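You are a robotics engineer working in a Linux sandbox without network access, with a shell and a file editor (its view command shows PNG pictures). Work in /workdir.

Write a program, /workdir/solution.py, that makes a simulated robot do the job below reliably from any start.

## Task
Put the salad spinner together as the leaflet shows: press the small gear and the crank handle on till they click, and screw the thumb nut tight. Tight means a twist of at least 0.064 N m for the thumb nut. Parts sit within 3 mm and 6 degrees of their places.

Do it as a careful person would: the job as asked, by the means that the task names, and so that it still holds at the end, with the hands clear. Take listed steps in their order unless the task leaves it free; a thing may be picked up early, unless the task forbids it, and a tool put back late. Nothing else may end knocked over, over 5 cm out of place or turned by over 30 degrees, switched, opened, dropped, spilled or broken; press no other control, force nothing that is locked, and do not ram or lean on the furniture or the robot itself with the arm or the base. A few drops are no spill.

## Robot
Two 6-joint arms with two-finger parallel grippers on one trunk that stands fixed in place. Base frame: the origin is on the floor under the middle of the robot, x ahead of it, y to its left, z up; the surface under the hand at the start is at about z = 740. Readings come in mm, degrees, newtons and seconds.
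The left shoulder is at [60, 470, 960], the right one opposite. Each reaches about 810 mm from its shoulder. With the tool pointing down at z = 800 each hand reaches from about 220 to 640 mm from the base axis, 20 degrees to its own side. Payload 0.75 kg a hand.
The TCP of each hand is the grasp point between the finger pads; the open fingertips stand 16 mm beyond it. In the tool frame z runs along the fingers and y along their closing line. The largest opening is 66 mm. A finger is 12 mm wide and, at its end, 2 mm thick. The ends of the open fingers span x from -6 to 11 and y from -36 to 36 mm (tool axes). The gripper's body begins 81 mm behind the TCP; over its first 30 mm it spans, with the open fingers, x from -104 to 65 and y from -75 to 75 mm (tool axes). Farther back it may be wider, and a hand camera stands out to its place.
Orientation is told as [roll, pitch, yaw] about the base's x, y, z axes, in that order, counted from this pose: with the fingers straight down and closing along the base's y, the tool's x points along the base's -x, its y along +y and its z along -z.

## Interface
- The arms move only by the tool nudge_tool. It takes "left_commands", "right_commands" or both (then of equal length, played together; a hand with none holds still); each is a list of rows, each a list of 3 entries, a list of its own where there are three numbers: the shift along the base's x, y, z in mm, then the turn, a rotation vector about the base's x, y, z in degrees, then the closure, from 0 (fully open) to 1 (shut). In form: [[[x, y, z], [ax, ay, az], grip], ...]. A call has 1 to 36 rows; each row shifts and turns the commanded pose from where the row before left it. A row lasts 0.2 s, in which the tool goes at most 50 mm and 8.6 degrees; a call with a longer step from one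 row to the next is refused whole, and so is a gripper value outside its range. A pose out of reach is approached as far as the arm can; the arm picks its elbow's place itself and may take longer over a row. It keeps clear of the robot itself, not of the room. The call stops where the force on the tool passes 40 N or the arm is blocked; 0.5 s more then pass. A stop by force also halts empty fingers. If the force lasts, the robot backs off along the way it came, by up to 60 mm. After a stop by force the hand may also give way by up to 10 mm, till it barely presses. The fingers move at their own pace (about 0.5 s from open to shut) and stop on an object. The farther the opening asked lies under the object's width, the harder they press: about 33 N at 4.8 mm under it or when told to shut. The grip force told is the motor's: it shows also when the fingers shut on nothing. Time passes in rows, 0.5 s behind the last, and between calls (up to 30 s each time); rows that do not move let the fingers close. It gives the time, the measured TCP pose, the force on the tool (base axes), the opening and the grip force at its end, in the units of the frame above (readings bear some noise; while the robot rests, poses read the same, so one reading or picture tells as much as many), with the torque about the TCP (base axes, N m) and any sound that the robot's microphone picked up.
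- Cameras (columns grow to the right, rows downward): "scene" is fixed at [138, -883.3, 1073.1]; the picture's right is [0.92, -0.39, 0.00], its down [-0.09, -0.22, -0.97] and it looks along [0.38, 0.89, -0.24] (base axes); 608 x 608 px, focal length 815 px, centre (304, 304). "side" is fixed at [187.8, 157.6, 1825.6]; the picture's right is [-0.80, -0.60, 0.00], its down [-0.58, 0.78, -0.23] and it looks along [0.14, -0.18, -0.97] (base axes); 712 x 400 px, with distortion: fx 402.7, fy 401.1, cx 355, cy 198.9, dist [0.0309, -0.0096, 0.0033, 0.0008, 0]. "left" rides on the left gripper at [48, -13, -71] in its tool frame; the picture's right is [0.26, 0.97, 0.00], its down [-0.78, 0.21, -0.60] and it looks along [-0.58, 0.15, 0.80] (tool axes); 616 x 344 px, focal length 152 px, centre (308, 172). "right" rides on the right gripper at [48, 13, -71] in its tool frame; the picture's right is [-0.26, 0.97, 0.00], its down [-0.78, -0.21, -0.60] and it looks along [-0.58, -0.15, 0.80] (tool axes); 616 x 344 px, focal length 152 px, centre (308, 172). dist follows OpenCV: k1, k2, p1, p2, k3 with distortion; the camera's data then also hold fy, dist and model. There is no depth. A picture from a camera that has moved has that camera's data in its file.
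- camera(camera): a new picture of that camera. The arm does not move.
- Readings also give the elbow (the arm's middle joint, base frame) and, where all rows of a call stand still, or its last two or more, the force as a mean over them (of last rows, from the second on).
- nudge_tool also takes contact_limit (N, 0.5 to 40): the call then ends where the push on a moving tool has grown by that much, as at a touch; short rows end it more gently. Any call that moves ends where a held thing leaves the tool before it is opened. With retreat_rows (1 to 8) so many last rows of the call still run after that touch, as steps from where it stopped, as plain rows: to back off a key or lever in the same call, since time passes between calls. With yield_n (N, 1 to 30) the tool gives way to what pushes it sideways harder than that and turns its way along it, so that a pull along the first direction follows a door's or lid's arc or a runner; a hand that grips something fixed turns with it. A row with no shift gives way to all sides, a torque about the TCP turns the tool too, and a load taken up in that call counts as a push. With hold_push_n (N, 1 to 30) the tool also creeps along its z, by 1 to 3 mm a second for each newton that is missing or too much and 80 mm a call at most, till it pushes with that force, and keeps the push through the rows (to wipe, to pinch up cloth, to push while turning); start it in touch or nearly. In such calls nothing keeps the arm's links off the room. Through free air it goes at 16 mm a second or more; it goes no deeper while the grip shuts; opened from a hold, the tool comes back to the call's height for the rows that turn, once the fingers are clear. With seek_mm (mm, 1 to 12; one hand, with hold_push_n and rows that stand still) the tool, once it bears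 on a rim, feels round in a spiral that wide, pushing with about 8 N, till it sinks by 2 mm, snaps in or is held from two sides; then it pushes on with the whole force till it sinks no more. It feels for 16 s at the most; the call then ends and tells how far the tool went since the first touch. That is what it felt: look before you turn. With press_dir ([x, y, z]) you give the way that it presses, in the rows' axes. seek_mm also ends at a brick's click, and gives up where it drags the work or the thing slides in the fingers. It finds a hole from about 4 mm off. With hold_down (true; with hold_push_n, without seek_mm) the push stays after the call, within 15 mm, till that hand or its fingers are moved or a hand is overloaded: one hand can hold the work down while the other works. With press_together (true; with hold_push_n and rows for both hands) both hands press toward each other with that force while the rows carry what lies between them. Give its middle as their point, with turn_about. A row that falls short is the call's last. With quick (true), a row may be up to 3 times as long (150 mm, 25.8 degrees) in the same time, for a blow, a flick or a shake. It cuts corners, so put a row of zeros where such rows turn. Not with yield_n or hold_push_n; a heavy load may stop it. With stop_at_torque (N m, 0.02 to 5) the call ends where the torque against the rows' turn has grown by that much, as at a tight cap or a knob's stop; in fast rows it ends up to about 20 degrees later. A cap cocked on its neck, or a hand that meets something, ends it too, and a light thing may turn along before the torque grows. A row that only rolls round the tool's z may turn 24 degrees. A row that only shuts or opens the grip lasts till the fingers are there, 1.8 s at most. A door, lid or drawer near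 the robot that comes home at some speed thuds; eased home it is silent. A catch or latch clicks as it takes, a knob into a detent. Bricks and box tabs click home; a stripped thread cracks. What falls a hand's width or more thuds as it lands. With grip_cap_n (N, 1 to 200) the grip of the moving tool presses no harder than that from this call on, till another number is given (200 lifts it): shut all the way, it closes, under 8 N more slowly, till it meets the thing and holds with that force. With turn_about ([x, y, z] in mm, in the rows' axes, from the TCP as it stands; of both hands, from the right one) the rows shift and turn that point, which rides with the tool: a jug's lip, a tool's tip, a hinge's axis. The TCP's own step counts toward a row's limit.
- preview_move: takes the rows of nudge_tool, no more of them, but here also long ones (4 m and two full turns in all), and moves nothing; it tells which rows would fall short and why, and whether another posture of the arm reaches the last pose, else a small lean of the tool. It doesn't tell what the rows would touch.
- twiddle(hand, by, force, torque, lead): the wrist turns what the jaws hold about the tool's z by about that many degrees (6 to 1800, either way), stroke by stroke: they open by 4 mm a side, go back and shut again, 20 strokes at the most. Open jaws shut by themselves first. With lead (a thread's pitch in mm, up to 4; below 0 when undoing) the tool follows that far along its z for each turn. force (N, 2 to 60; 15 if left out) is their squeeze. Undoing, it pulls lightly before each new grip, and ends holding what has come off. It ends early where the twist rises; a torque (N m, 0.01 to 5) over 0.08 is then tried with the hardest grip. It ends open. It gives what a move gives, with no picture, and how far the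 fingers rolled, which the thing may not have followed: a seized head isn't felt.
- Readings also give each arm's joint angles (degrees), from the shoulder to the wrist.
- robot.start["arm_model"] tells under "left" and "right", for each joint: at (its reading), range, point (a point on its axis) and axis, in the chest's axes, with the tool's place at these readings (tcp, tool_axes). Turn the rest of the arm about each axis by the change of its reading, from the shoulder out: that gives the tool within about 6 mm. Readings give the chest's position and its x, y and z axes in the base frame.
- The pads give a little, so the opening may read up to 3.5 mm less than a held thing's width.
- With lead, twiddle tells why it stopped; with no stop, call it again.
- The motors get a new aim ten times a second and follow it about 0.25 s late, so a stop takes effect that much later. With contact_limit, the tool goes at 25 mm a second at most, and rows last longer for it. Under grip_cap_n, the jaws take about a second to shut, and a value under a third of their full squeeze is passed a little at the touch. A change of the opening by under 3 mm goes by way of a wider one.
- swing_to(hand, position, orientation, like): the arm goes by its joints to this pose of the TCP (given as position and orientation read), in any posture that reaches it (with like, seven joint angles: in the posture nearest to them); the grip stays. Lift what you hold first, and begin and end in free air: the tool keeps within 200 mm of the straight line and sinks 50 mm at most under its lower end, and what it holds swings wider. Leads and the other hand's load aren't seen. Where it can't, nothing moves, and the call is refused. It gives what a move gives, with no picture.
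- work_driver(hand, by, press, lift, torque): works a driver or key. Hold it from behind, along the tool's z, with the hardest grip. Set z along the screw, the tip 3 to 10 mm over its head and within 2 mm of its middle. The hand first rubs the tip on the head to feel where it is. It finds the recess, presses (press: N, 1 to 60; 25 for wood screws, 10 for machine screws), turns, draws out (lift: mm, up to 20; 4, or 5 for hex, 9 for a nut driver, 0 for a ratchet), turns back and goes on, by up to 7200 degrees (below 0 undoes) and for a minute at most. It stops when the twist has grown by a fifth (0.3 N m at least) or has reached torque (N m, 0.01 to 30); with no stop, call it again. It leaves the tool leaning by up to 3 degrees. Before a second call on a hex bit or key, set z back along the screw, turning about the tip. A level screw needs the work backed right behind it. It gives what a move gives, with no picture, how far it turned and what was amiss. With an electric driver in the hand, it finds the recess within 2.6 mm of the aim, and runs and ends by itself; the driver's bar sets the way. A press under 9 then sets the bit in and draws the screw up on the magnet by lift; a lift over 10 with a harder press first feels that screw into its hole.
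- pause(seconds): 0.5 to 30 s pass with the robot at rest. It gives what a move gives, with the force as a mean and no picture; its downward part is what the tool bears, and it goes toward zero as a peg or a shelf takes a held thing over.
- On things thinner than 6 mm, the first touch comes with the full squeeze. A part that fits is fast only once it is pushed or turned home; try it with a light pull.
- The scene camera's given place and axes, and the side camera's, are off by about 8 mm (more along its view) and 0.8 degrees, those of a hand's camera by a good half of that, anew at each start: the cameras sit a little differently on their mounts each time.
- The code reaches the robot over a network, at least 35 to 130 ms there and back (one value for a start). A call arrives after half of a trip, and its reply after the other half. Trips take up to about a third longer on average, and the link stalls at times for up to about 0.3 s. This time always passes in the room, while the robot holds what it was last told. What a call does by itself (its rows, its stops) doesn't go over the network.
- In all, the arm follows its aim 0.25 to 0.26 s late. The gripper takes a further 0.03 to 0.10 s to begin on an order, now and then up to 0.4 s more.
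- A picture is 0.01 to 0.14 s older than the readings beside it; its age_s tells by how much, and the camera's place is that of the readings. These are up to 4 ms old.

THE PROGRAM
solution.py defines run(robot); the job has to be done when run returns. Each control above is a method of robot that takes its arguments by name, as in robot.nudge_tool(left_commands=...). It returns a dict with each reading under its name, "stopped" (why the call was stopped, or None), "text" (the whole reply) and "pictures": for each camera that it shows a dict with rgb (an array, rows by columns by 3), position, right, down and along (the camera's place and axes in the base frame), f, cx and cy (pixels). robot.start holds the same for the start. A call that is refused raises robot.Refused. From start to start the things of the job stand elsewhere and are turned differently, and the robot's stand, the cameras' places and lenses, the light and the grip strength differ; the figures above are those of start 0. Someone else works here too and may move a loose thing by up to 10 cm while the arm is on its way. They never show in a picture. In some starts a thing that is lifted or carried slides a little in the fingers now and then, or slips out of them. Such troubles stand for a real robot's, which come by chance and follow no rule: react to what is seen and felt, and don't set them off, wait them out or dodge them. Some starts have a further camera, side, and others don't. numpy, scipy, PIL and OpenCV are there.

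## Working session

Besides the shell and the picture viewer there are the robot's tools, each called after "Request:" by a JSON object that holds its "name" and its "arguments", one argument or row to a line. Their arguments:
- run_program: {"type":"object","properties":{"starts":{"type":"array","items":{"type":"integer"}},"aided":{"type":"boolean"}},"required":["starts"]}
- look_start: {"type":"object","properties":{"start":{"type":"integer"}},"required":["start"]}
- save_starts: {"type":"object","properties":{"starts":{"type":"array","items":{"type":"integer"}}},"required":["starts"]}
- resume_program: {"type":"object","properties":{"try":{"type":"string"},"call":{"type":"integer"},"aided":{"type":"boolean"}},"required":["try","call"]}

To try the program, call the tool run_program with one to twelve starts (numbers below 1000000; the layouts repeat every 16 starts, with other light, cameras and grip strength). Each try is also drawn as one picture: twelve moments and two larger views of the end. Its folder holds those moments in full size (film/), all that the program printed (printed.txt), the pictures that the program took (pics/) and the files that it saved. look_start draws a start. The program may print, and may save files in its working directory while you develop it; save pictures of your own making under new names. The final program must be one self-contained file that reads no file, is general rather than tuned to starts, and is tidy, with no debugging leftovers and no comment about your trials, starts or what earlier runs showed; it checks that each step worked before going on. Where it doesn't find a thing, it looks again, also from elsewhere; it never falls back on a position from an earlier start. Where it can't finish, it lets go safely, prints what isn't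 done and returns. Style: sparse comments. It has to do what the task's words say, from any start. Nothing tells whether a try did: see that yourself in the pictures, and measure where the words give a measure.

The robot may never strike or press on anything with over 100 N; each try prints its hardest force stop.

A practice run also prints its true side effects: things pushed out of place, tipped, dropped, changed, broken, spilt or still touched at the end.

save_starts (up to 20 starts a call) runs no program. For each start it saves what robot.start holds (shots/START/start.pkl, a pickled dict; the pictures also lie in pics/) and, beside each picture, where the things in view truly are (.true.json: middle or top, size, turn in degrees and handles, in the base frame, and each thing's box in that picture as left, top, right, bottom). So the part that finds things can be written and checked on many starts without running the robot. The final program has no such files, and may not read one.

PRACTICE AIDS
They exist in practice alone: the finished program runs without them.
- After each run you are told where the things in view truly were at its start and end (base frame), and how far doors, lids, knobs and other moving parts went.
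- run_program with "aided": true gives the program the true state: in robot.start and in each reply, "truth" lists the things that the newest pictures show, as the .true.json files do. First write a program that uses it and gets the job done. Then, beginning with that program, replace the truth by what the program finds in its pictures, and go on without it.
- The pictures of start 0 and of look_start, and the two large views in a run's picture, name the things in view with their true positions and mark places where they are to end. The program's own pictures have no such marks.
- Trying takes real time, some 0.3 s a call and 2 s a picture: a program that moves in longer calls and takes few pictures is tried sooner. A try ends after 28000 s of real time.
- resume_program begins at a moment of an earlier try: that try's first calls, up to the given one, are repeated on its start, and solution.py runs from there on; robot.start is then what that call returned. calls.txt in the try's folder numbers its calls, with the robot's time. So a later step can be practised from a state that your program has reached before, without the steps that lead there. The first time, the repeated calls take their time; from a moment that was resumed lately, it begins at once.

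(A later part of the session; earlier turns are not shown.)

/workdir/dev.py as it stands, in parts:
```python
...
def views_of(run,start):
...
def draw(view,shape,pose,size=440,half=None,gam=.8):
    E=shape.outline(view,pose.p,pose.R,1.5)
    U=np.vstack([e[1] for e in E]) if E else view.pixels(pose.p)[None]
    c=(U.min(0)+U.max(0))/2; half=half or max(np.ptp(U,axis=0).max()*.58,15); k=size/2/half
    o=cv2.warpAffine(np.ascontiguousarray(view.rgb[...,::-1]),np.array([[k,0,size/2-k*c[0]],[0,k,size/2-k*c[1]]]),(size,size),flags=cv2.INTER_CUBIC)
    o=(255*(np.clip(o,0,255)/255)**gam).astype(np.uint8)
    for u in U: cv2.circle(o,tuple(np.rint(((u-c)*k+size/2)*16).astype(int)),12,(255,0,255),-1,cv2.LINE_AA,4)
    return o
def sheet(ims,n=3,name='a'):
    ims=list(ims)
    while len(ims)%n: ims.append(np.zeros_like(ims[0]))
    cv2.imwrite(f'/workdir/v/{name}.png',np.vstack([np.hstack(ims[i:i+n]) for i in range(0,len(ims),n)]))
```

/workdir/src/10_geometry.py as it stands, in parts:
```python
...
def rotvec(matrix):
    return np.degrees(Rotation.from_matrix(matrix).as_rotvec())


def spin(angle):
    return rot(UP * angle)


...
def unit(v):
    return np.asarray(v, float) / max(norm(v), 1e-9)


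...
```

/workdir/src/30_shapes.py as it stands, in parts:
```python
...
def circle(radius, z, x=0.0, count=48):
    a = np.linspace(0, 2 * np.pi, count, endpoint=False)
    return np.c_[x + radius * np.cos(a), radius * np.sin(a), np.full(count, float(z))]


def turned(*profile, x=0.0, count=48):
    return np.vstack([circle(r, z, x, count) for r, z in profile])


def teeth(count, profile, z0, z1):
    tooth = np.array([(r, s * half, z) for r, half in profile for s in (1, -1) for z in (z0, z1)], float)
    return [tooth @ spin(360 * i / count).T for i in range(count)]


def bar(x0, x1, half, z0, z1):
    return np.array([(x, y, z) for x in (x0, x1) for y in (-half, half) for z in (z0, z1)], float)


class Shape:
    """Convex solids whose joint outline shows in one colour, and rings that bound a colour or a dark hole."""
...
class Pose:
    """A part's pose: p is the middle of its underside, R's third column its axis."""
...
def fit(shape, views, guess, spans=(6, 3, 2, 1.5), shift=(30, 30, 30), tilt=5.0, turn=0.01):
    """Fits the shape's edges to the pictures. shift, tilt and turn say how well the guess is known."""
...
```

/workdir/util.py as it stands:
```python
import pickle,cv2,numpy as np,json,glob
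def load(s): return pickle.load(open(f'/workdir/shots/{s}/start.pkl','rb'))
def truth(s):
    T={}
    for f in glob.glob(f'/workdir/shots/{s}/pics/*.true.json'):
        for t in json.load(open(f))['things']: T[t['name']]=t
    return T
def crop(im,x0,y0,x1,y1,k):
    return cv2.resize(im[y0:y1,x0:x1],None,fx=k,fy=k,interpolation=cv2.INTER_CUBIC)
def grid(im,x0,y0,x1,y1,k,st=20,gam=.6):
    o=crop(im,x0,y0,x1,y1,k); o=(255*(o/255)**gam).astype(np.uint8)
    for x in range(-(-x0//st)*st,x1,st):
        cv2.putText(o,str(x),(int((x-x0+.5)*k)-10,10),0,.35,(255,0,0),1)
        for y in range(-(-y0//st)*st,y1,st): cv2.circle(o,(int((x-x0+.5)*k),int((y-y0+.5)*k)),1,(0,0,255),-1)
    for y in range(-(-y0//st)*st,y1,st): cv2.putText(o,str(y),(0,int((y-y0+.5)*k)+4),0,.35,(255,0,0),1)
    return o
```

```bash
cd /workdir && cat src/20_vision.py src/30_shapes.py dev.py
```

```text
# ---------------------------------------------------------------- pictures

def mount(side):
    """Nominal place and axes (rows: right, down, along) of a hand's camera in its tool frame."""
    s = -SIDE[side]
    along = unit([-0.5766, -0.1545 * s, 0.8022])
    right = unit([-0.2588 * s, 0.9659, 0])
    right = unit(right - along * (along @ right))
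    return np.array([48.0, 12.7 * s, -71.0]), np.array([right, np.cross(along, right), along])


def finger_edges(width):
    """Points and tangents on the outline of both fingers, in the tool frame."""
    points, tangents = [], []
    for s in (1, -1):
        for a, b, t in (((8.65, 2.0, 15.65), (15.55, 16.6, -18), np.linspace(0.08, 1, 24)),
                        ((-1.04, 0.14, 15.65), (8.65, 0.14, 15.65), np.linspace(0.2, 0.8, 6)),
                        ((-25.2, 6.8, -52), (-1.04, 0.11, 15.65), np.linspace(0, 0.95, 36))):
            a, b = (np.array([x, s * (width / 2 + y), z]) for x, y, z in (a, b))
            points.append(a + (b - a) * t[:, None])
            tangents.append(np.tile(unit(b - a) * s, (len(t), 1)))
    return np.vstack(points), np.vstack(tangents)


FINGER_SLICES = [(15.65, -1.0, 8.7, 0.0, 2.0), (-18, -13.0, 15.6, 0.0, 16.6), (-35, -19.0, 24.0, 2.0, 26.0),
                 (-52, -25.2, 31.0, 5.0, 33.0), (-62, -27.0, 28.0, 5.0, 33.0)]


def finger_solids(width):
    for s in (1, -1):
        boxes = [[(x, s * (width / 2 + y), z) for x in (x0, x1) for y in (y0, y1)]
                 for z, x0, x1, y0, y1 in FINGER_SLICES]
        for a, b in zip(boxes, boxes[1:]):
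            yield np.array(a + b)


class View:
    """One picture of a hand's camera, with the tool's pose when it was taken."""

    def __init__(self, arm, picture, width):
        self.arm, self.width = arm, width
        self.rgb = np.asarray(picture["rgb"], np.float32)
        self.f, self.centre = picture["f"], np.array([picture["cx"], picture["cy"]]) - 0.5
        place, axes = mount(arm.side)
        u, _, v = np.linalg.svd(np.array([picture["right"], picture["down"], picture["along"]]).T @ axes)
        self.read_R = u @ v
        self.read_p = np.asarray(picture["position"], float) - self.read_R @ place
        self.maps = {}
        self.place()

    def place(self, pose=None):
        self.p, self.R = pose or self.arm.correct(self.read_p, self.read_R)
        place, axes = self.arm.lens
        self.eye, self.axes = self.p + self.R @ place, axes @ self.R.T

    def pixels(self, points):
        c = (np.asarray(points) - self.eye) @ self.axes.T
        return self.f * c[..., :2] / np.maximum(c[..., 2:], 4.0) + self.centre

    def on_plane(self, uv, z):
        uv = (np.asarray(uv, float) - self.centre) / self.f
        d = np.concatenate([uv, np.ones(uv.shape[:-1] + (1,))], -1) @ self.axes
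        return self.eye + d * (z - self.eye[2]) / np.minimum(d[..., 2:], -1e-3)

    def clear(self):
        """1 where the fingers don't hide the room."""
        if "clear" not in self.maps:
            mask = np.ones(self.rgb.shape[:2], np.uint8)
            for solid in finger_solids(self.width):
                uv = self.pixels(self.p + solid @ self.R.T).astype(np.float32)
                cv2.fillConvexPoly(mask, np.rint(cv2.convexHull(uv)).astype(np.int32), 0)
            mask[[0, -1]] = mask[:, [0, -1]] = 0
            self.maps["clear"] = cv2.erode(mask, np.ones((3, 3), np.uint8)).astype(np.float32)
        return self.maps["clear"]

    def colour(self, name):
        """How much each pixel looks like that colour, 0 to 1."""
        if name not in self.maps:
            r, g, b = np.moveaxis(gaussian_filter(self.rgb, (0.5, 0.5, 0)) * self.arm.gain + 5, 2, 0)
            rg, gb = np.log(r / g), np.log(g / b)
            self.maps[name] = {
                "green": lambda: ramp(-rg, 0.05, 0.3) * ramp(gb, 0.12, 0.3),
                "ring": lambda: ramp(-rg, -0.08, 0.1) * ramp(gb, 0.03, 0.1),
                "orange": lambda: ramp(rg, 0.28, 0.46) * ramp(gb / np.maximum(rg, 0.3), 0.45, 0.75),
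                "red": lambda: ramp(rg - 1.3 * gb, 0.0, 0.35) * ramp(rg, 0.15, 0.4),
                "white": lambda: ramp(-np.hypot(rg - 0.03, gb - 0.07), -0.27, -0.12) * ramp(g, 70, 125),
                "wood": lambda: ramp(-np.hypot(rg - 0.22, (gb - 0.36) * 0.7), -0.17, -0.11) * ramp(g, 55, 75),
                "dark": lambda: -np.log(r + g + b + 60) * 1.5,
            }[name]().astype(np.float32)
        return self.maps[name]

    def sample(self, image, uv):
        return map_coordinates(image, [uv[..., 1], uv[..., 0]], order=1, mode="nearest")

    def edges(self, uv, normals, colour, span):
        """Where the colour ends along each outward normal, and how sure that is."""
        s = np.arange(-span - 3, span + 3.01, 0.25)
        line = uv[:, None] + s[None, :, None] * normals[:, None]
        slopes = [gaussian_filter1d(self.sample(self.rgb[..., c], line), 2.6, axis=1, order=1) * 4 for c in range(3)]
        strength = np.sqrt(sum(g ** 2 for g in slopes))
        like = gaussian_filter1d(self.sample(self.colour(colour), line), 2, axis=1)
        gate = np.clip(np.roll(like, 7, 1) - np.roll(like, -7, 1), 0, 1)
        peak = (strength >= np.roll(strength, 1, 1)) & (strength > np.roll(strength, -1, 1))
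        score = np.sqrt(np.minimum(strength, 60)) * gate * peak * (1 - 0.35 * (s / (span + 1)) ** 2)
        i, k = np.arange(len(uv)), np.argmax(score[:, 12:-12], 1) + 12
        a, b, c = strength[i, k - 1], strength[i, k], strength[i, k + 1]
        offset = s[k] + 0.25 * np.clip(0.5 * (a - c) / np.minimum(a - 2 * b + c, -1e-6), -1, 1)
        return uv + offset[:, None] * normals, ramp(score[i, k], 0.25, 1.8)

    def from_above(self, image, z, corner, size, step):
        """The image laid flat on the plane at height z; rows run along x, columns along y."""
        x, y = np.meshgrid(*(corner[i] + step * np.arange(size[i]) for i in (0, 1)), indexing="ij")
        uv = self.pixels(np.dstack([x, y, np.full(x.shape, z)])).astype(np.float32)
        return cv2.remap(image, uv[..., 0], uv[..., 1], cv2.INTER_LINEAR)


def calibrate_lens(side, views):
    """The camera's true place on the gripper, from the outline of the open fingers."""
    place, axes = mount(side)

    def pixels(points, x, view):
        c = (points - place - x[..., None, :3]) @ (rot(x[3:]) if x.ndim == 1 else np.eye(3)) @ axes.T
        return view.f * c[..., :2] / c[..., 2:] + view.centre

    def outline(view, x):
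        points, tangents = finger_edges(view.width)
        uv = pixels(points, x, view)
        t = pixels(points + 0.1 * tangents, x, view) - uv
        return points, uv, np.c_[t[:, 1], -t[:, 0]] / np.linalg.norm(t, axis=1)[:, None]

    grid = np.mgrid[-16:16.1:1, -13:13.1:1, -19.5:19.6:1.5].reshape(3, -1).T
    score = np.zeros(len(grid))
    for view in views:
        points, _, normals = (a[::2] for a in outline(view, np.zeros(6)))
        uv = np.clip(np.rint(pixels(points, grid, view)).astype(int), 0, np.array(view.rgb.shape[1::-1]) - 1)
        slope = sum(gaussian_filter(view.colour("dark"), 2, order=order)[uv[..., 1], uv[..., 0]] * normals[:, i]
                    for i, order in enumerate([(0, 1), (1, 0)]))
        score -= np.clip(slope, -0.09, 0.09).sum(1)
    x = np.r_[grid[np.argmax(score)], 0, 0, 0]
    for span in (5, 3, 2):
        seen = []
        for view in views:
            points, uv, normals = outline(view, x)
            seen.append((view, points, normals, *view.edges(uv, normals, "dark", span)))
        misses = lambda v: np.concatenate([np.sum((pixels(p, v, w) - e) * n, 1) * k for w, p, n, e, k in seen])
        x, _ = solve(misses, x, span / 7, lambda v: v * np.repeat([0.07, 1.2], 3) * np.sqrt(len(views)))
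    return place + x[:3], axes @ rot(x[3:]).T


# ---------------------------------------------------------------- the parts' shapes

def circle(radius, z, x=0.0, count=48):
    a = np.linspace(0, 2 * np.pi, count, endpoint=False)
    return np.c_[x + radius * np.cos(a), radius * np.sin(a), np.full(count, float(z))]


def turned(*profile, x=0.0, count=48):
    return np.vstack([circle(r, z, x, count) for r, z in profile])


def teeth(count, profile, z0, z1):
    tooth = np.array([(r, s * half, z) for r, half in profile for s in (1, -1) for z in (z0, z1)], float)
    return [tooth @ spin(360 * i / count).T for i in range(count)]


def bar(x0, x1, half, z0, z1):
    return np.array([(x, y, z) for x in (x0, x1) for y in (-half, half) for z in (z0, z1)], float)


class Shape:
    """Convex solids whose joint outline shows in one colour, and rings that bound a colour or a dark hole."""

    def __init__(self, colour, solids, rings=()):
        self.colour, self.solids, self.rings = colour, solids, rings

    def outline(self, view, p, R, spacing=2.0):
        """Visible edges as (points in the part's frame, pixels, outward normals, colour)."""
        found = []
        hulls = []
        for solid in self.solids:
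            uv = view.pixels(p + solid @ R.T)
            order = cv2.convexHull(uv.astype(np.float32), returnPoints=False).ravel()
            hulls.append((solid[order], uv[order]))
        if hulls:
            points, uv, normals = map(np.vstack, zip(*(self.along(view, p, R, *h, spacing) for h in hulls)))
            mask = np.zeros(np.array(view.rgb.shape[:2]) * 2, np.uint8)
            for _, corners in hulls:
                cv2.fillConvexPoly(mask, np.rint(corners * 32).astype(np.int32), 1, shift=4)
            free = view.sample(mask.astype(np.float32), (uv + normals) * 2) < 0.4
            found.append((points[free], uv[free], normals[free], self.colour))
        for ring, colour, side in self.rings:
            points, uv, normals = self.along(view, p, R, ring, view.pixels(p + ring @ R.T), spacing / 2)
            found.append((points, uv, normals * side, colour))
        visible = []
        for points, uv, normals, colour in found:
            keep = np.minimum(view.sample(view.clear(), uv), view.sample(view.clear(), uv + normals)) > 0.9
            visible.append((points[keep], uv[keep], normals[keep], colour))
        return [edge for edge in visible if len(edge[0])]

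    @staticmethod
    def along(view, p, R, corners, uv, spacing):
        step = np.roll(uv, -1, 0) - uv
        length = np.maximum(np.linalg.norm(step, axis=1), 1e-6)
        ends = np.cumsum(length)
        count = int(np.clip(ends[-1] / spacing, 8, 260))
        at = (np.arange(count) + 0.5) * ends[-1] / count
        i = np.searchsorted(ends, at)
        points = corners[i] + (np.roll(corners, -1, 0) - corners)[i] * (1 - (ends[i] - at) / length[i])[:, None]
        sense = np.sign(np.sum(uv[:, 0] * step[:, 1] - uv[:, 1] * step[:, 0]))
        return points, view.pixels(p + points @ R.T), sense * np.c_[step[i, 1], -step[i, 0]] / length[i, None]


class Pose:
    """A part's pose: p is the middle of its underside, R's third column its axis."""

    def __init__(self, p, R=np.eye(3), support=0.0, count=0, info=None):
        self.p, self.R, self.support, self.count, self.info = np.array(p, float), R, support, count, info

    def at(self, x=0.0, z=0.0):
        return self.p + self.R @ [x, 0, z]


def fit(shape, views, guess, spans=(6, 3, 2, 1.5), shift=(30, 30, 30), tilt=5.0, turn=0.01):
    """Fits the shape's edges to the pictures. shift, tilt and turn say how well the guess is known."""
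    sigma = np.r_[shift, tilt, tilt, turn]
    pose = lambda v: (guess.p + v[:3], rot(v[3:]) @ guess.R)
    x, H, seen = np.zeros(6), None, []

    def misses(v):
        p, R = pose(v)
        return np.concatenate([np.sum((w.pixels(p + m @ R.T) - e) * n, 1) * k for w, m, n, e, k in seen])

    for span in spans:
        seen = [(view, points, normals, *view.edges(uv, normals, colour, span))
                for view in views for points, uv, normals, colour in shape.outline(view, *pose(x))]
        if not seen:
            return Pose(guess.p, guess.R)
        x, H = solve(misses, x, max(0.35, span / 5), lambda v: v / sigma, steps=3)
    sure = np.concatenate([k for *_, k in seen])
    hits = (np.abs(misses(x)) < 0.9 * sure) & (sure > 0.25)
    return Pose(*pose(x), float(hits.mean()), int(hits.sum()), H)

import glob,pickle,json,sys
exec(''.join(open(f).read() for f in sorted(glob.glob('/workdir/src/[123]*.py'))))
from util import load,truth,crop
np.set_printoptions(precision=2,suppress=True,linewidth=200)
class FakeArm:
    def __init__(s,side): s.side=side; s.lens=mount(side); s.gain=np.ones(3)
    def correct(s,p,R): return p,R
def views_of(run,start):
    L=pickle.load(open(f'/workdir/runs/{run}/log.pkl','rb')); st=load(start); last=st
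    arms={h:FakeArm(h) for h in SIDE}; V={}
    for h in SIDE: V[h]=View(arms[h],st['pictures'][h],st[h+'_gripper_width'])
    for i,(n,k,r) in enumerate(L):
        if 'left_position' in r: last=r
        if n=='camera' and k['camera'] in SIDE:
            h=k['camera']; V[i]=View(arms[h],r['pictures'][h],last[h+'_gripper_width']); V[i].reading=last
    for h in SIDE:
        o=[v for v in V.values() if v.arm.side==h and v.width>60][:4]
        arms[h].lens=calibrate_lens(h,o)
    for v in V.values(): v.place(); v.maps={}
    return V,arms
def draw(view,shape,pose,size=440,half=None,gam=.8):
    E=shape.outline(view,pose.p,pose.R,1.5)
    U=np.vstack([e[1] for e in E]) if E else view.pixels(pose.p)[None]
    c=(U.min(0)+U.max(0))/2; half=half or max(np.ptp(U,axis=0).max()*.58,15); k=size/2/half
    o=cv2.warpAffine(np.ascontiguousarray(view.rgb[...,::-1]),np.array([[k,0,size/2-k*c[0]],[0,k,size/2-k*c[1]]]),(size,size),flags=cv2.INTER_CUBIC)
    o=(255*(np.clip(o,0,255)/255)**gam).astype(np.uint8)
    for u in U: cv2.circle(o,tuple(np.rint(((u-c)*k+size/2)*16).astype(int)),12,(255,0,255),-1,cv2.LINE_AA,4)
    return o
def sheet(ims,n=3,name='a'):
    ims=list(ims)
    while len(ims)%n: ims.append(np.zeros_like(ims[0]))
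    cv2.imwrite(f'/workdir/v/{name}.png',np.vstack([np.hstack(ims[i:i+n]) for i in range(0,len(ims),n)]))
```

```bash
cd /workdir && cat base.py arm0.py e7.py util.py
```

```text
import numpy as np, cv2, pickle
from scipy.spatial.transform import Rotation as Rot
R0=np.diag([-1.,1,-1])
def rot(v): return Rot.from_rotvec(np.radians(np.asarray(v,float))).as_matrix()
def ori(o): return Rot.from_euler('xyz',o,degrees=True).as_matrix()@R0
def rv(R): return np.degrees(Rot.from_matrix(R).as_rotvec())
class X:
    def __init__(s,robot):
        s.r=robot; s.last=robot.start; s.log=[]; s.g={'left':0,'right':0}
    def pose(s,h): return np.array(s.last[h+'_position']),ori(s.last[h+'_orientation'])
    def call(s,name,**k):
        r=getattr(s.r,name)(**k)
        s.log.append((name,k,r))
        if 'left_position' in r: s.last=r
        return r
    def rows(s,h,d,w=(0,0,0),g=None,step=25,n=None,**k):
        if g is not None: s.g[h]=g
        d=np.asarray(d,float);w=np.asarray(w,float)
        n=n or int(max(1,np.ceil(np.linalg.norm(d)/step),np.ceil(np.linalg.norm(w)/7)))
        return s.call('nudge_tool',**{h+'_commands':[[list(d/n),list(w/n),s.g[h]]]*n},**k)
    def goto(s,h,p,R,**k):
        p0,Ra=s.pose(h)
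        return s.rows(h,np.asarray(p)-p0,rv(R@Ra.T),**k)
    def show(s,h,tag=''):
        r=s.last
        print(tag,r['clock'],r[h+'_position'],r[h+'_orientation'],'F',r[h+'_ft_force'],'w',r[h+'_gripper_width'],r[h+'_grasp_force'],r['stopped'],list(r.get('pictures',{})))
    def save(s): pickle.dump(s.log,open('log.pkl','wb'))
np.set_printoptions(precision=2,suppress=True,linewidth=200)
DB=np.array([.17,.7,.27,.15,.12,.1])
class Arm:
    def __init__(s,x,h):
        s.x=x;s.h=h;s.lead=np.zeros(6);s.g=0
    def pose(s): return s.x.pose(s.h)
    def q(s): return ik(s.h,*s.pose())
    def send(s,qc,grip=None,**k):
        if grip is not None: s.g=grip
        q0=s.q(); p,R,_=fk(s.h,q0+s.lead); rows=[]
        for q in qc:
            p2,R2,_=fk(s.h,q); rows.append([list(p2-p),list(rv(R2@R.T)),s.g]); p,R=p2,R2
        r=s.x.call('nudge_tool',**{s.h+'_commands':rows},**k)
        s.lead=qc[-1]-s.q()
        return r
    def move(s,p,R,step=25,tol=.03,n=None,**k):
        p0,Ra=s.pose(); w=rv(R@Ra.T); p=np.asarray(p,float)
        n=n or int(max(1,np.ceil(np.linalg.norm(p-p0)/step),np.ceil(np.linalg.norm(w)/6)))
        q0=qp=s.q(); qc=[]; lead=np.clip(s.lead,-DB,DB); dr=np.zeros(6)
        for i in range(1,n+1):
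            q=ik(s.h,p0+(p-p0)*i/n,rot(w*i/n)@Ra); d=q-qp
            dr=np.where(abs(d)>tol/n,np.sign(d),dr)
            lead=np.where(dr!=0,dr*DB,lead*.7); qc.append(q+lead); qp=q
        r=s.send(qc,**k)
        mv=s.q()-q0
        s.raw=s.lead.copy()
        s.lead=np.where((dr!=0)&(mv*dr>.1),dr*DB,np.clip(s.lead,-DB,DB))
        return r
    def fine(s,p,R,tol=.6,n=6):
        for i in range(n):
            p0,Ra=s.pose(); e=p-p0
            if np.hypot(*e[:2])<tol and abs(e[2])<1.2: break
            s.move(p,Ra if np.linalg.norm(rv(R@Ra.T))<1 else R,tol=.04)
        return i
    def grip(s,g,**k):
        s.g=g; return s.x.call('nudge_tool',**{s.h+'_commands':[[[0,0,0],[0,0,0],g]]*2},**k)
def lean(h,p,yaw=0,lim=560):
    d=np.r_[p[:2]-np.array([60,470 if h=='left' else -470]),0]; r=np.linalg.norm(d); d/=r
    t=np.degrees(np.arcsin(np.clip((r-lim)/200,0,.7)))
    return rot(np.cross(d,[0,0,1])*t)@rot([0,0,yaw])@R0
def run(robot):
    x=X(robot); a=Arm(x,'right'); l=Arm(x,'left')
    T={t['name'].split()[1]:np.array(t['centre']) for t in robot.start['truth']}
    l.move([300,350,1020],R0); a.move([300,-350,1020],R0)
    for arm,names in ((a,['lid']),(l,['disc','basket'])):
        h=arm.h
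        for n in names:
            c=T[n]
            for d,yaw in (([-60,0,900],0),([0,0,850],0),([-30,0,860],50),([-30,0,860],-50),([-130,0,880],0))[:5 if n!='basket' else 2]:
                p=np.r_[c[:2],0]+d; arm.move(p,lean(h,p,yaw)); x.call('camera',camera=h)
        for p in (np.array([380,0,930.]),np.r_[T['bowl'][:2],900],np.r_[T['bowl'][:2]-[30,0],870]):
            arm.move(p,lean(h,p)); x.call('camera',camera=h)
        arm.move(p+[0,0,70],lean(h,p)); arm.move([300,350*(1 if h=='left' else -1),1020],R0)
    x.save()
    if T['gear'][0]<305:
        R=rot([0,0,0])@R0; p=np.r_[T['gear'][:2],763]; P=np.array([290,-460,1010.]); ax=np.array([-.85,.52,0])
        a.move(p+[0,0,110],R); a.move(p+[0,0,40],R); x.call('camera',camera='right'); a.move(p,R,step=10); a.fine(p,R); x.call('camera',camera='right')
        a.grip(1); x.show('right'); a.move(p+[0,0,130],R); x.call('camera',camera='right'); a.move(P,R)
        a.move(P,rot(ax*14)@R); x.call('camera',camera='scene'); a.move(P,rot(ax*65)@R); x.call('camera',camera='scene')
        a.move(P,R); a.move(p+[0,0,130],R); a.move(p+[0,0,10],R); a.fine(p+[0,0,1],R); a.grip(0); a.move(p+[0,0,120],R); a.move([300,-350,1020],R0)
    c=T['bowl']; arm=a if c[1]<0 else l; h=arm.h
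    u=np.r_[np.array([60,470 if h=='left' else -470])-c[:2],0]; u/=np.linalg.norm(u)
    yv=u if h=='left' else -u
    R=rot(np.cross([0,0,1],u)*11)@rot([0,0,np.degrees(np.arctan2(-yv[0],yv[1]))])@R0
    p=np.r_[c[:2],820]+u*85.5
    arm.move(p+[0,0,120],R); arm.move(p-R[:,2]*45,R,grip=.4); x.call('camera',camera=h); arm.move(p,R,step=10); arm.fine(p,R,tol=1.5); x.call('camera',camera=h)
    arm.grip(1); x.show(h,'grip'); arm.move(p+[0,0,15],R,step=5); x.show(h,'lift'); x.call('camera',camera=h); x.call('camera',camera='scene')
    p=p+[-90,0,0]; arm.move(p+[0,0,15],R,step=10); x.show(h); x.call('camera',camera='scene'); arm.move(p,R,step=4); x.show(h); arm.grip(.4); x.show(h); arm.move(p-R[:,2]*60,R); x.call('camera',camera=h)
    x.save()
import pickle,cv2,numpy as np,json,glob
def load(s): return pickle.load(open(f'/workdir/shots/{s}/start.pkl','rb'))
def truth(s):
    T={}
    for f in glob.glob(f'/workdir/shots/{s}/pics/*.true.json'):
        for t in json.load(open(f))['things']: T[t['name']]=t
    return T
def crop(im,x0,y0,x1,y1,k):
    return cv2.resize(im[y0:y1,x0:x1],None,fx=k,fy=k,interpolation=cv2.INTER_CUBIC)
def grid(im,x0,y0,x1,y1,k,st=20,gam=.6):
    o=crop(im,x0,y0,x1,y1,k); o=(255*(o/255)**gam).astype(np.uint8)
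    for x in range(-(-x0//st)*st,x1,st):
        cv2.putText(o,str(x),(int((x-x0+.5)*k)-10,10),0,.35,(255,0,0),1)
        for y in range(-(-y0//st)*st,y1,st): cv2.circle(o,(int((x-x0+.5)*k),int((y-y0+.5)*k)),1,(0,0,255),-1)
    for y in range(-(-y0//st)*st,y1,st): cv2.putText(o,str(y),(0,int((y-y0+.5)*k)+4),0,.35,(255,0,0),1)
    return o
```

View /workdir/start0/pics/000_scene.png

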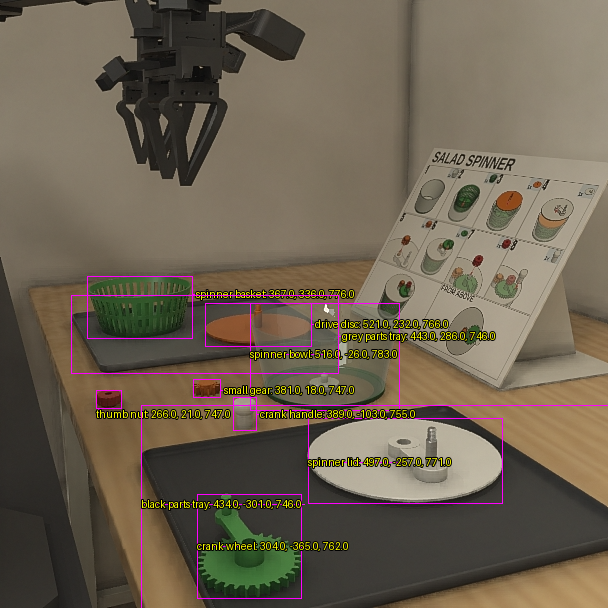

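```bash
cd /workdir && ls runs v shots/0 shots/0/pics && python3 -c "
from util import *
T=truth(0)
for k,v in T.items(): print(v)
"
```

```text
runs:
002_start13
003_start0
004_start0
005_start0
006_start0
006_start5
007_start0
008_start0
009_start12
009_start13
009_start15
009_start2

shots/0:
pics
start.pkl

shots/0/pics:
000_left.json
000_left.png
000_left.true.json
000_right.json
000_right.png
000_right.true.json
000_scene.json
000_scene.png
000_scene.true.json
000_side.json
000_side.png
000_side.true.json

v:
a.png
sc0.png
sc1.png
sc2.png
sc3.png
{'name': 'spinner bowl', 'centre': [516.0, -26.0, 783.0], 'size': [176.0, 176.0, 86.0], 'yaw': 6.0, 'tilt': 0, 'foot_top_z': [740.0, 826.0], 'box': [184, 119, 268, 197]}
{'name': 'spinner basket', 'centre': [367.0, 336.0, 776.0], 'size': [156.0, 156.0, 64.0], 'yaw': -89.0, 'tilt': 0, 'foot_top_z': [744.0, 808.0], 'box': [368, 101, 449, 170]}
{'name': 'drive disc', 'centre': [521.0, 232.0, 766.0], 'size': [158.0, 158.0, 44.0], 'yaw': -89.0, 'tilt': 0, 'foot_top_z': [744.0, 788.0], 'box': [304, 147, 357, 192]}
{'name': 'spinner lid', 'centre': [497.0, -257.0, 771.0], 'size': [182.0, 182.0, 54.0], 'yaw': -91.0, 'tilt': 0, 'foot_top_z': [744.0, 798.0], 'box': [55, 64, 170, 139]}
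{'name': 'crank wheel', 'centre': [304.0, -365.0, 762.0], 'size': [95.0, 75.0, 37.0], 'yaw': 93.0, 'tilt': 0, 'foot_top_z': [744.0, 781.0]}
{'name': 'small gear', 'centre': [381.0, 18.0, 747.0], 'size': [33.0, 33.0, 14.0], 'yaw': -8.0, 'tilt': 0, 'foot_top_z': [740.0, 754.0], 'box': [252, 88, 268, 106]}
{'name': 'thumb nut', 'centre': [266.0, 21.0, 747.0], 'size': [28.0, 28.0, 14.0], 'yaw': -18.0, 'tilt': 0, 'foot_top_z': [740.0, 754.0], 'box': [260, 10, 278, 35]}
{'name': 'crank handle', 'centre': [389.0, -103.0, 755.0], 'size': [24.0, 24.0, 30.0], 'yaw': -173.0, 'tilt': 0, 'foot_top_z': [740.0, 770.0], 'box': [182, 76, 202, 92]}
{'name': 'black parts tray', 'centre': [434.0, -301.0, 746.0], 'size': [300.0, 340.0, 12.0], 'yaw': -91.0, 'tilt': 0, 'foot_top_z': [740.0, 752.0], 'box': [0, 0, 180, 135]}
{'name': 'grey parts tray', 'centre': [443.0, 286.0, 746.0], 'size': [300.0, 340.0, 12.0], 'yaw': -89.0, 'tilt': 0, 'foot_top_z': [740.0, 752.0], 'box': [293, 57, 456, 201]}
```

```bash
cd /workdir && python3 - <<'E'
import re
s=open('src/20_vision.py').read()
s=s.replace('''    along = unit([-0.5766, -0.1545 * s, 0.8022])
    right = unit([-0.2588 * s, 0.9659, 0])
''','''    along = unit([-0.5767, -0.1526 * s, 0.8025])
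    right = unit([-0.256 * s, 0.9667, 0])
''').replace("[48.0, 12.7 * s, -71.0]","[48.05, 12.8 * s, -70.8]")
open('src/20_vision.py','w').write(s)
E
cat > t1.py <<'E'
from dev import *
V,arms=views_of('008_start0',0)
print(list(V))
for k in (4,9,11,13,37,45,65,69,71,73,90,98,100,102,118,124,126,128,149,157,159,161,186,190,192,194):
    v=V[k]; print(k,v.arm.side,v.p,rotvec(v.R@DOWN.T),v.width)
ims=[np.ascontiguousarray(V[k].rgb[...,::-1]).astype(np.uint8) for k in (4,13,37,45,65,73,90,102,118,128,149,161,186,194)]
sheet(ims,3)
E
python3 t1.py
```

```text
['left', 'right', 4, 9, 11, 13, 37, 45, 47, 49, 65, 69, 71, 73, 90, 98, 100, 102, 118, 124, 126, 128, 149, 157, 159, 161, 186, 190, 192, 194]
4 right [ 389.17 -103.96  809.61] [ 0.31 -0.33  0.06] 66.1
9 right [ 389.11 -103.65  769.78] [-0.17  0.43 -0.04] 66.1
11 right [ 389.6  -103.83  769.83] [-0.11  0.47  0.12] 21.9
13 right [391.05 -99.59 895.54] [-0.39  0.67  0.11] 21.9
37 right [382.88  16.17 799.42] [-0.02  0.23 59.68] 65.3
45 right [377.83  23.55 769.16] [ 0.9  -1.3  60.26] 64.8
65 right [266.39  20.03 799.3 ] [ 0.09 -0.35 59.71] 65.6
69 right [266.58  20.84 759.25] [ 0.08  0.2  60.12] 65.6
71 right [266.89  21.45 759.61] [ 0.19  0.04 60.11] 25.6
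73 right [267.78  21.39 884.03] [-0.61  0.43 60.09] 25.6
90 right [ 304.34 -375.32  811.93] [-0.45 -0.44 89.71] 65.8
98 right [ 302.81 -376.44  770.31] [ 0.23  0.42 89.85] 65.8
100 right [ 302.61 -376.69  769.75] [ 0.26  0.52 89.85] 20.4
102 right [ 305.33 -375.85  900.47] [-0.19  0.23 90.15] 20.4
118 right [ 497.83 -262.07  809.77] [ 0.03  0.21 90.1 ] 66.0
124 right [ 497.09 -262.07  768.67] [ 0.04  0.22 89.64] 66.0
126 right [ 496.36 -262.92  768.65] [-0.01  0.37 89.72] 27.1
128 right [ 498.03 -262.37  894.24] [ 0.03  0.25 89.81] 27.1
149 left [366.17 335.53 818.59] [-0.57 -0.37  0.16] 65.9
157 left [365.98 335.37 778.63] [ 0.15  0.25 -0.14] 65.9
159 left [366.32 334.74 778.35] [ 0.14  0.21 -0.17] 23.6
161 left [367.85 335.88 907.21] [0.17 0.15 0.08] 23.5
186 left [519.71 232.93 814.84] [-0.28 -0.13  0.45] 66.1
190 left [520.44 231.64 774.94] [ 0.12 -0.25 -0.37] 66.1
192 left [520.15 232.2  773.44] [ 0.12 -0.25 -0.42] 10.5
194 left [522.15 232.45 901.07] [-0.01  0.51  0.31] 10.5
```

View /workdir/v/a.png

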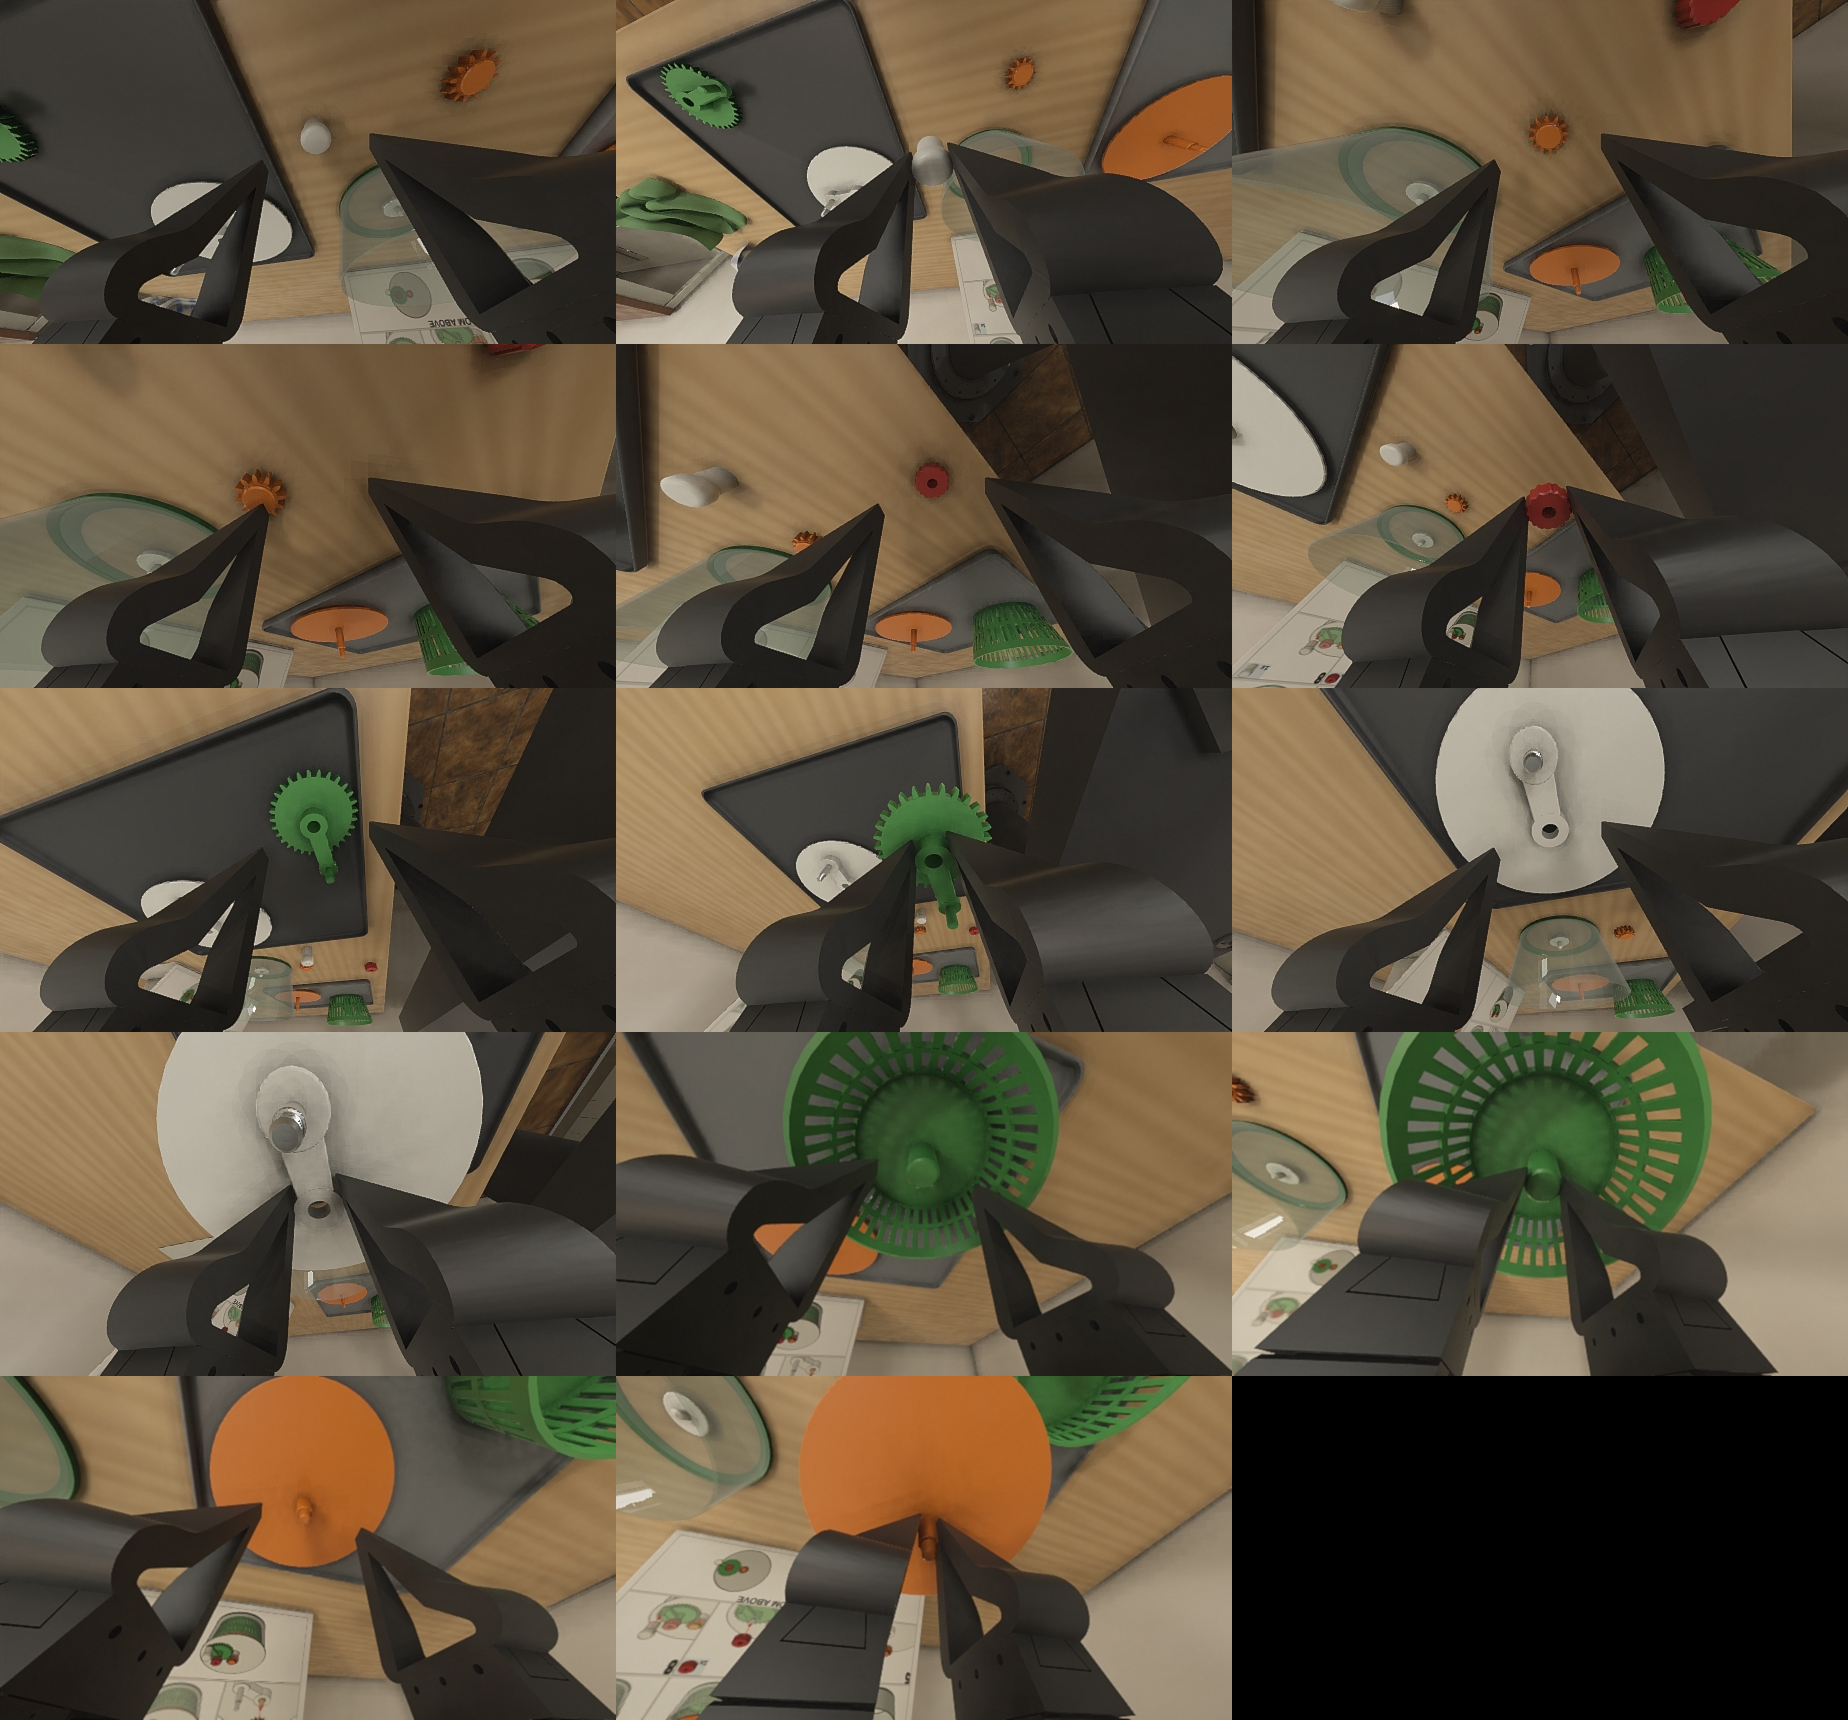

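```bash
cd /workdir && cat >> src/30_shapes.py <<'E'

STUD, PIN = 49.0, 48.0
SHAPES = {
    "bowl": Shape("ring", [], [(circle(74, 2), "ring", 1)]),
    "basket": Shape("green", [turned((62, 0), (78, 60), (78, 64))]),
    "disc": Shape("orange", [turned((79, 5), (79, 8))]),
    "lid": Shape("white", [turned((91, 6), (91, 9))], [(circle(6, 21), "dark", 1)]),
    "gear": Shape("orange", [turned((11.5, 0), (11.5, 10), (10.5, 13.5), count=24)]
                  + teeth(12, [(11, 2.0), (16.3, 0.7)], 0, 10)),
    "wheel": Shape("green", [turned((33, 0), (33, 8)), turned((11, 8), (11, 22), count=24), bar(0, PIN, 6, 16, 22),
                             turned((9.5, 16), (9.5, 22), x=PIN, count=24), turned((4, 22), (4, 37), x=PIN, count=16)]
                   + teeth(30, [(32.5, 2.0), (37.5, 0.7)], 0, 8), [(circle(5.3, 22), "dark", 1)]),
    "nut": Shape("red", [turned((9, 0), (13.5, 3), (13.5, 14), count=32)]),
    "handle": Shape("white", [turned((9.5, 0), (9.5, 20), count=32), turned((9.5, 16), (12, 20), (12, 26), (9, 30), count=32)]),
}
E
cat > t2.py <<'E'
from dev import *
import time
V,arms=views_of('008_start0',0)
G={'handle':([389,-103,740],0,(4,9,11,13)),'gear':([381,18,740],-8,(37,4)),'nut':([266,21,740],-18,(65,69,71,73)),'wheel':([304.5,-375,744],93,(90,98,100,102)),'lid':([497,-257,744],-91,(118,124,126,128)),'basket':([367,336,744],-89,(149,157,161)),'disc':([521,232,744],0,(186,190,194))}
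names=sys.argv[1:]
ims=[]
for n in names:
    p,yaw,ks=G[n]; last=None
    for k in ks:
        v=V[k]; g=Pose(p,spin(yaw))
        if last is not None and v.width<40 and last[0].width<40:
            T=v.R@last[0].R.T; g=Pose(v.p+T@(last[1].p-last[0].p),T@last[1].R)
        elif last is not None and v.width<40: g=last[1]
        elif last is not None: g=last[1]
        if n=='basket' and k==161 or n=='disc' and k==194: g=Pose(g.p+v.p-last[0].p,g.R)
        t=time.time(); f=fit(SHAPES[n],[v],g,turn=10 if n in('gear','wheel') else .01); 
        print(n,k,f.p,rotvec(f.R@spin(-yaw)),round(f.support,2),f.count,round(time.time()-t,2),'tool',v.R.T@(f.p-v.p))
        last=(v,f); ims.append(draw(v,SHAPES[n],f,480))
sheet(ims,4)
E
python3 t2.py handle gear nut wheel
```

```text
handle 4 [ 389.7  -103.27  741.39] [-1.7  -1.09 -0.  ] 0.93 50 0.06 tool [-0.13  0.32 68.23]
handle 9 [ 388.76 -102.72  741.11] [-1.16 -0.4   0.01] 0.78 58 0.06 tool [ 0.13  1.02 28.67]
handle 11 [ 388.07 -104.01  742.58] [-1.33 -1.29 -0.  ] 0.78 31 0.05 tool [ 1.31 -0.13 27.27]
handle 13 [ 389.93 -100.13  866.95] [-1.14 -0.85 -0.01] 0.76 32 0.06 tool [ 0.79 -0.34 28.6 ]
gear 37 [381.21  17.13 739.42] [-0.2  -1.32  0.68] 0.87 78 0.07 tool [-0.19  1.83 60.  ]
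gear 4 [380.78  18.   737.72] [-1.8  -0.14  1.12] 0.89 101 0.08 tool [  8.68 121.58  72.5 ]
nut 65 [265.64  21.69 739.4 ] [ 1.07  1.39 -0.  ] 0.89 49 0.05 tool [-0.7   1.58 59.9 ]
nut 69 [265.14  21.82 738.85] [-0.78 -0.14 -0.01] 0.75 55 0.05 tool [-0.18  1.69 20.41]
nut 71 [267.57  22.05 738.39] [-0.62 -0.24 -0.01] 0.88 37 0.05 tool [-0.84 -0.36 21.22]
nut 73 [268.47  21.75 862.83] [-1.78 -0.26 -0.02] 0.88 37 0.05 tool [-0.9  -0.31 21.2 ]
wheel 90 [ 305.23 -376.02  744.99] [-0.7  -0.24  0.57] 0.73 218 0.17 tool [ 0.69 -0.24 66.95]
wheel 98 [ 304.77 -375.14  744.68] [-0.58 -0.08  0.8 ] 0.77 249 0.16 tool [-1.35 -2.14 25.6 ]
wheel 100 [ 302.47 -375.03  744.44] [-1.27  0.1  -0.94] 0.79 206 0.13 tool [-1.74 -0.08 25.31]
wheel 102 [ 305.47 -374.29  875.02] [-1.84 -0.69 -0.71] 0.85 221 0.1 tool [-1.68 -0.15 25.44]
```

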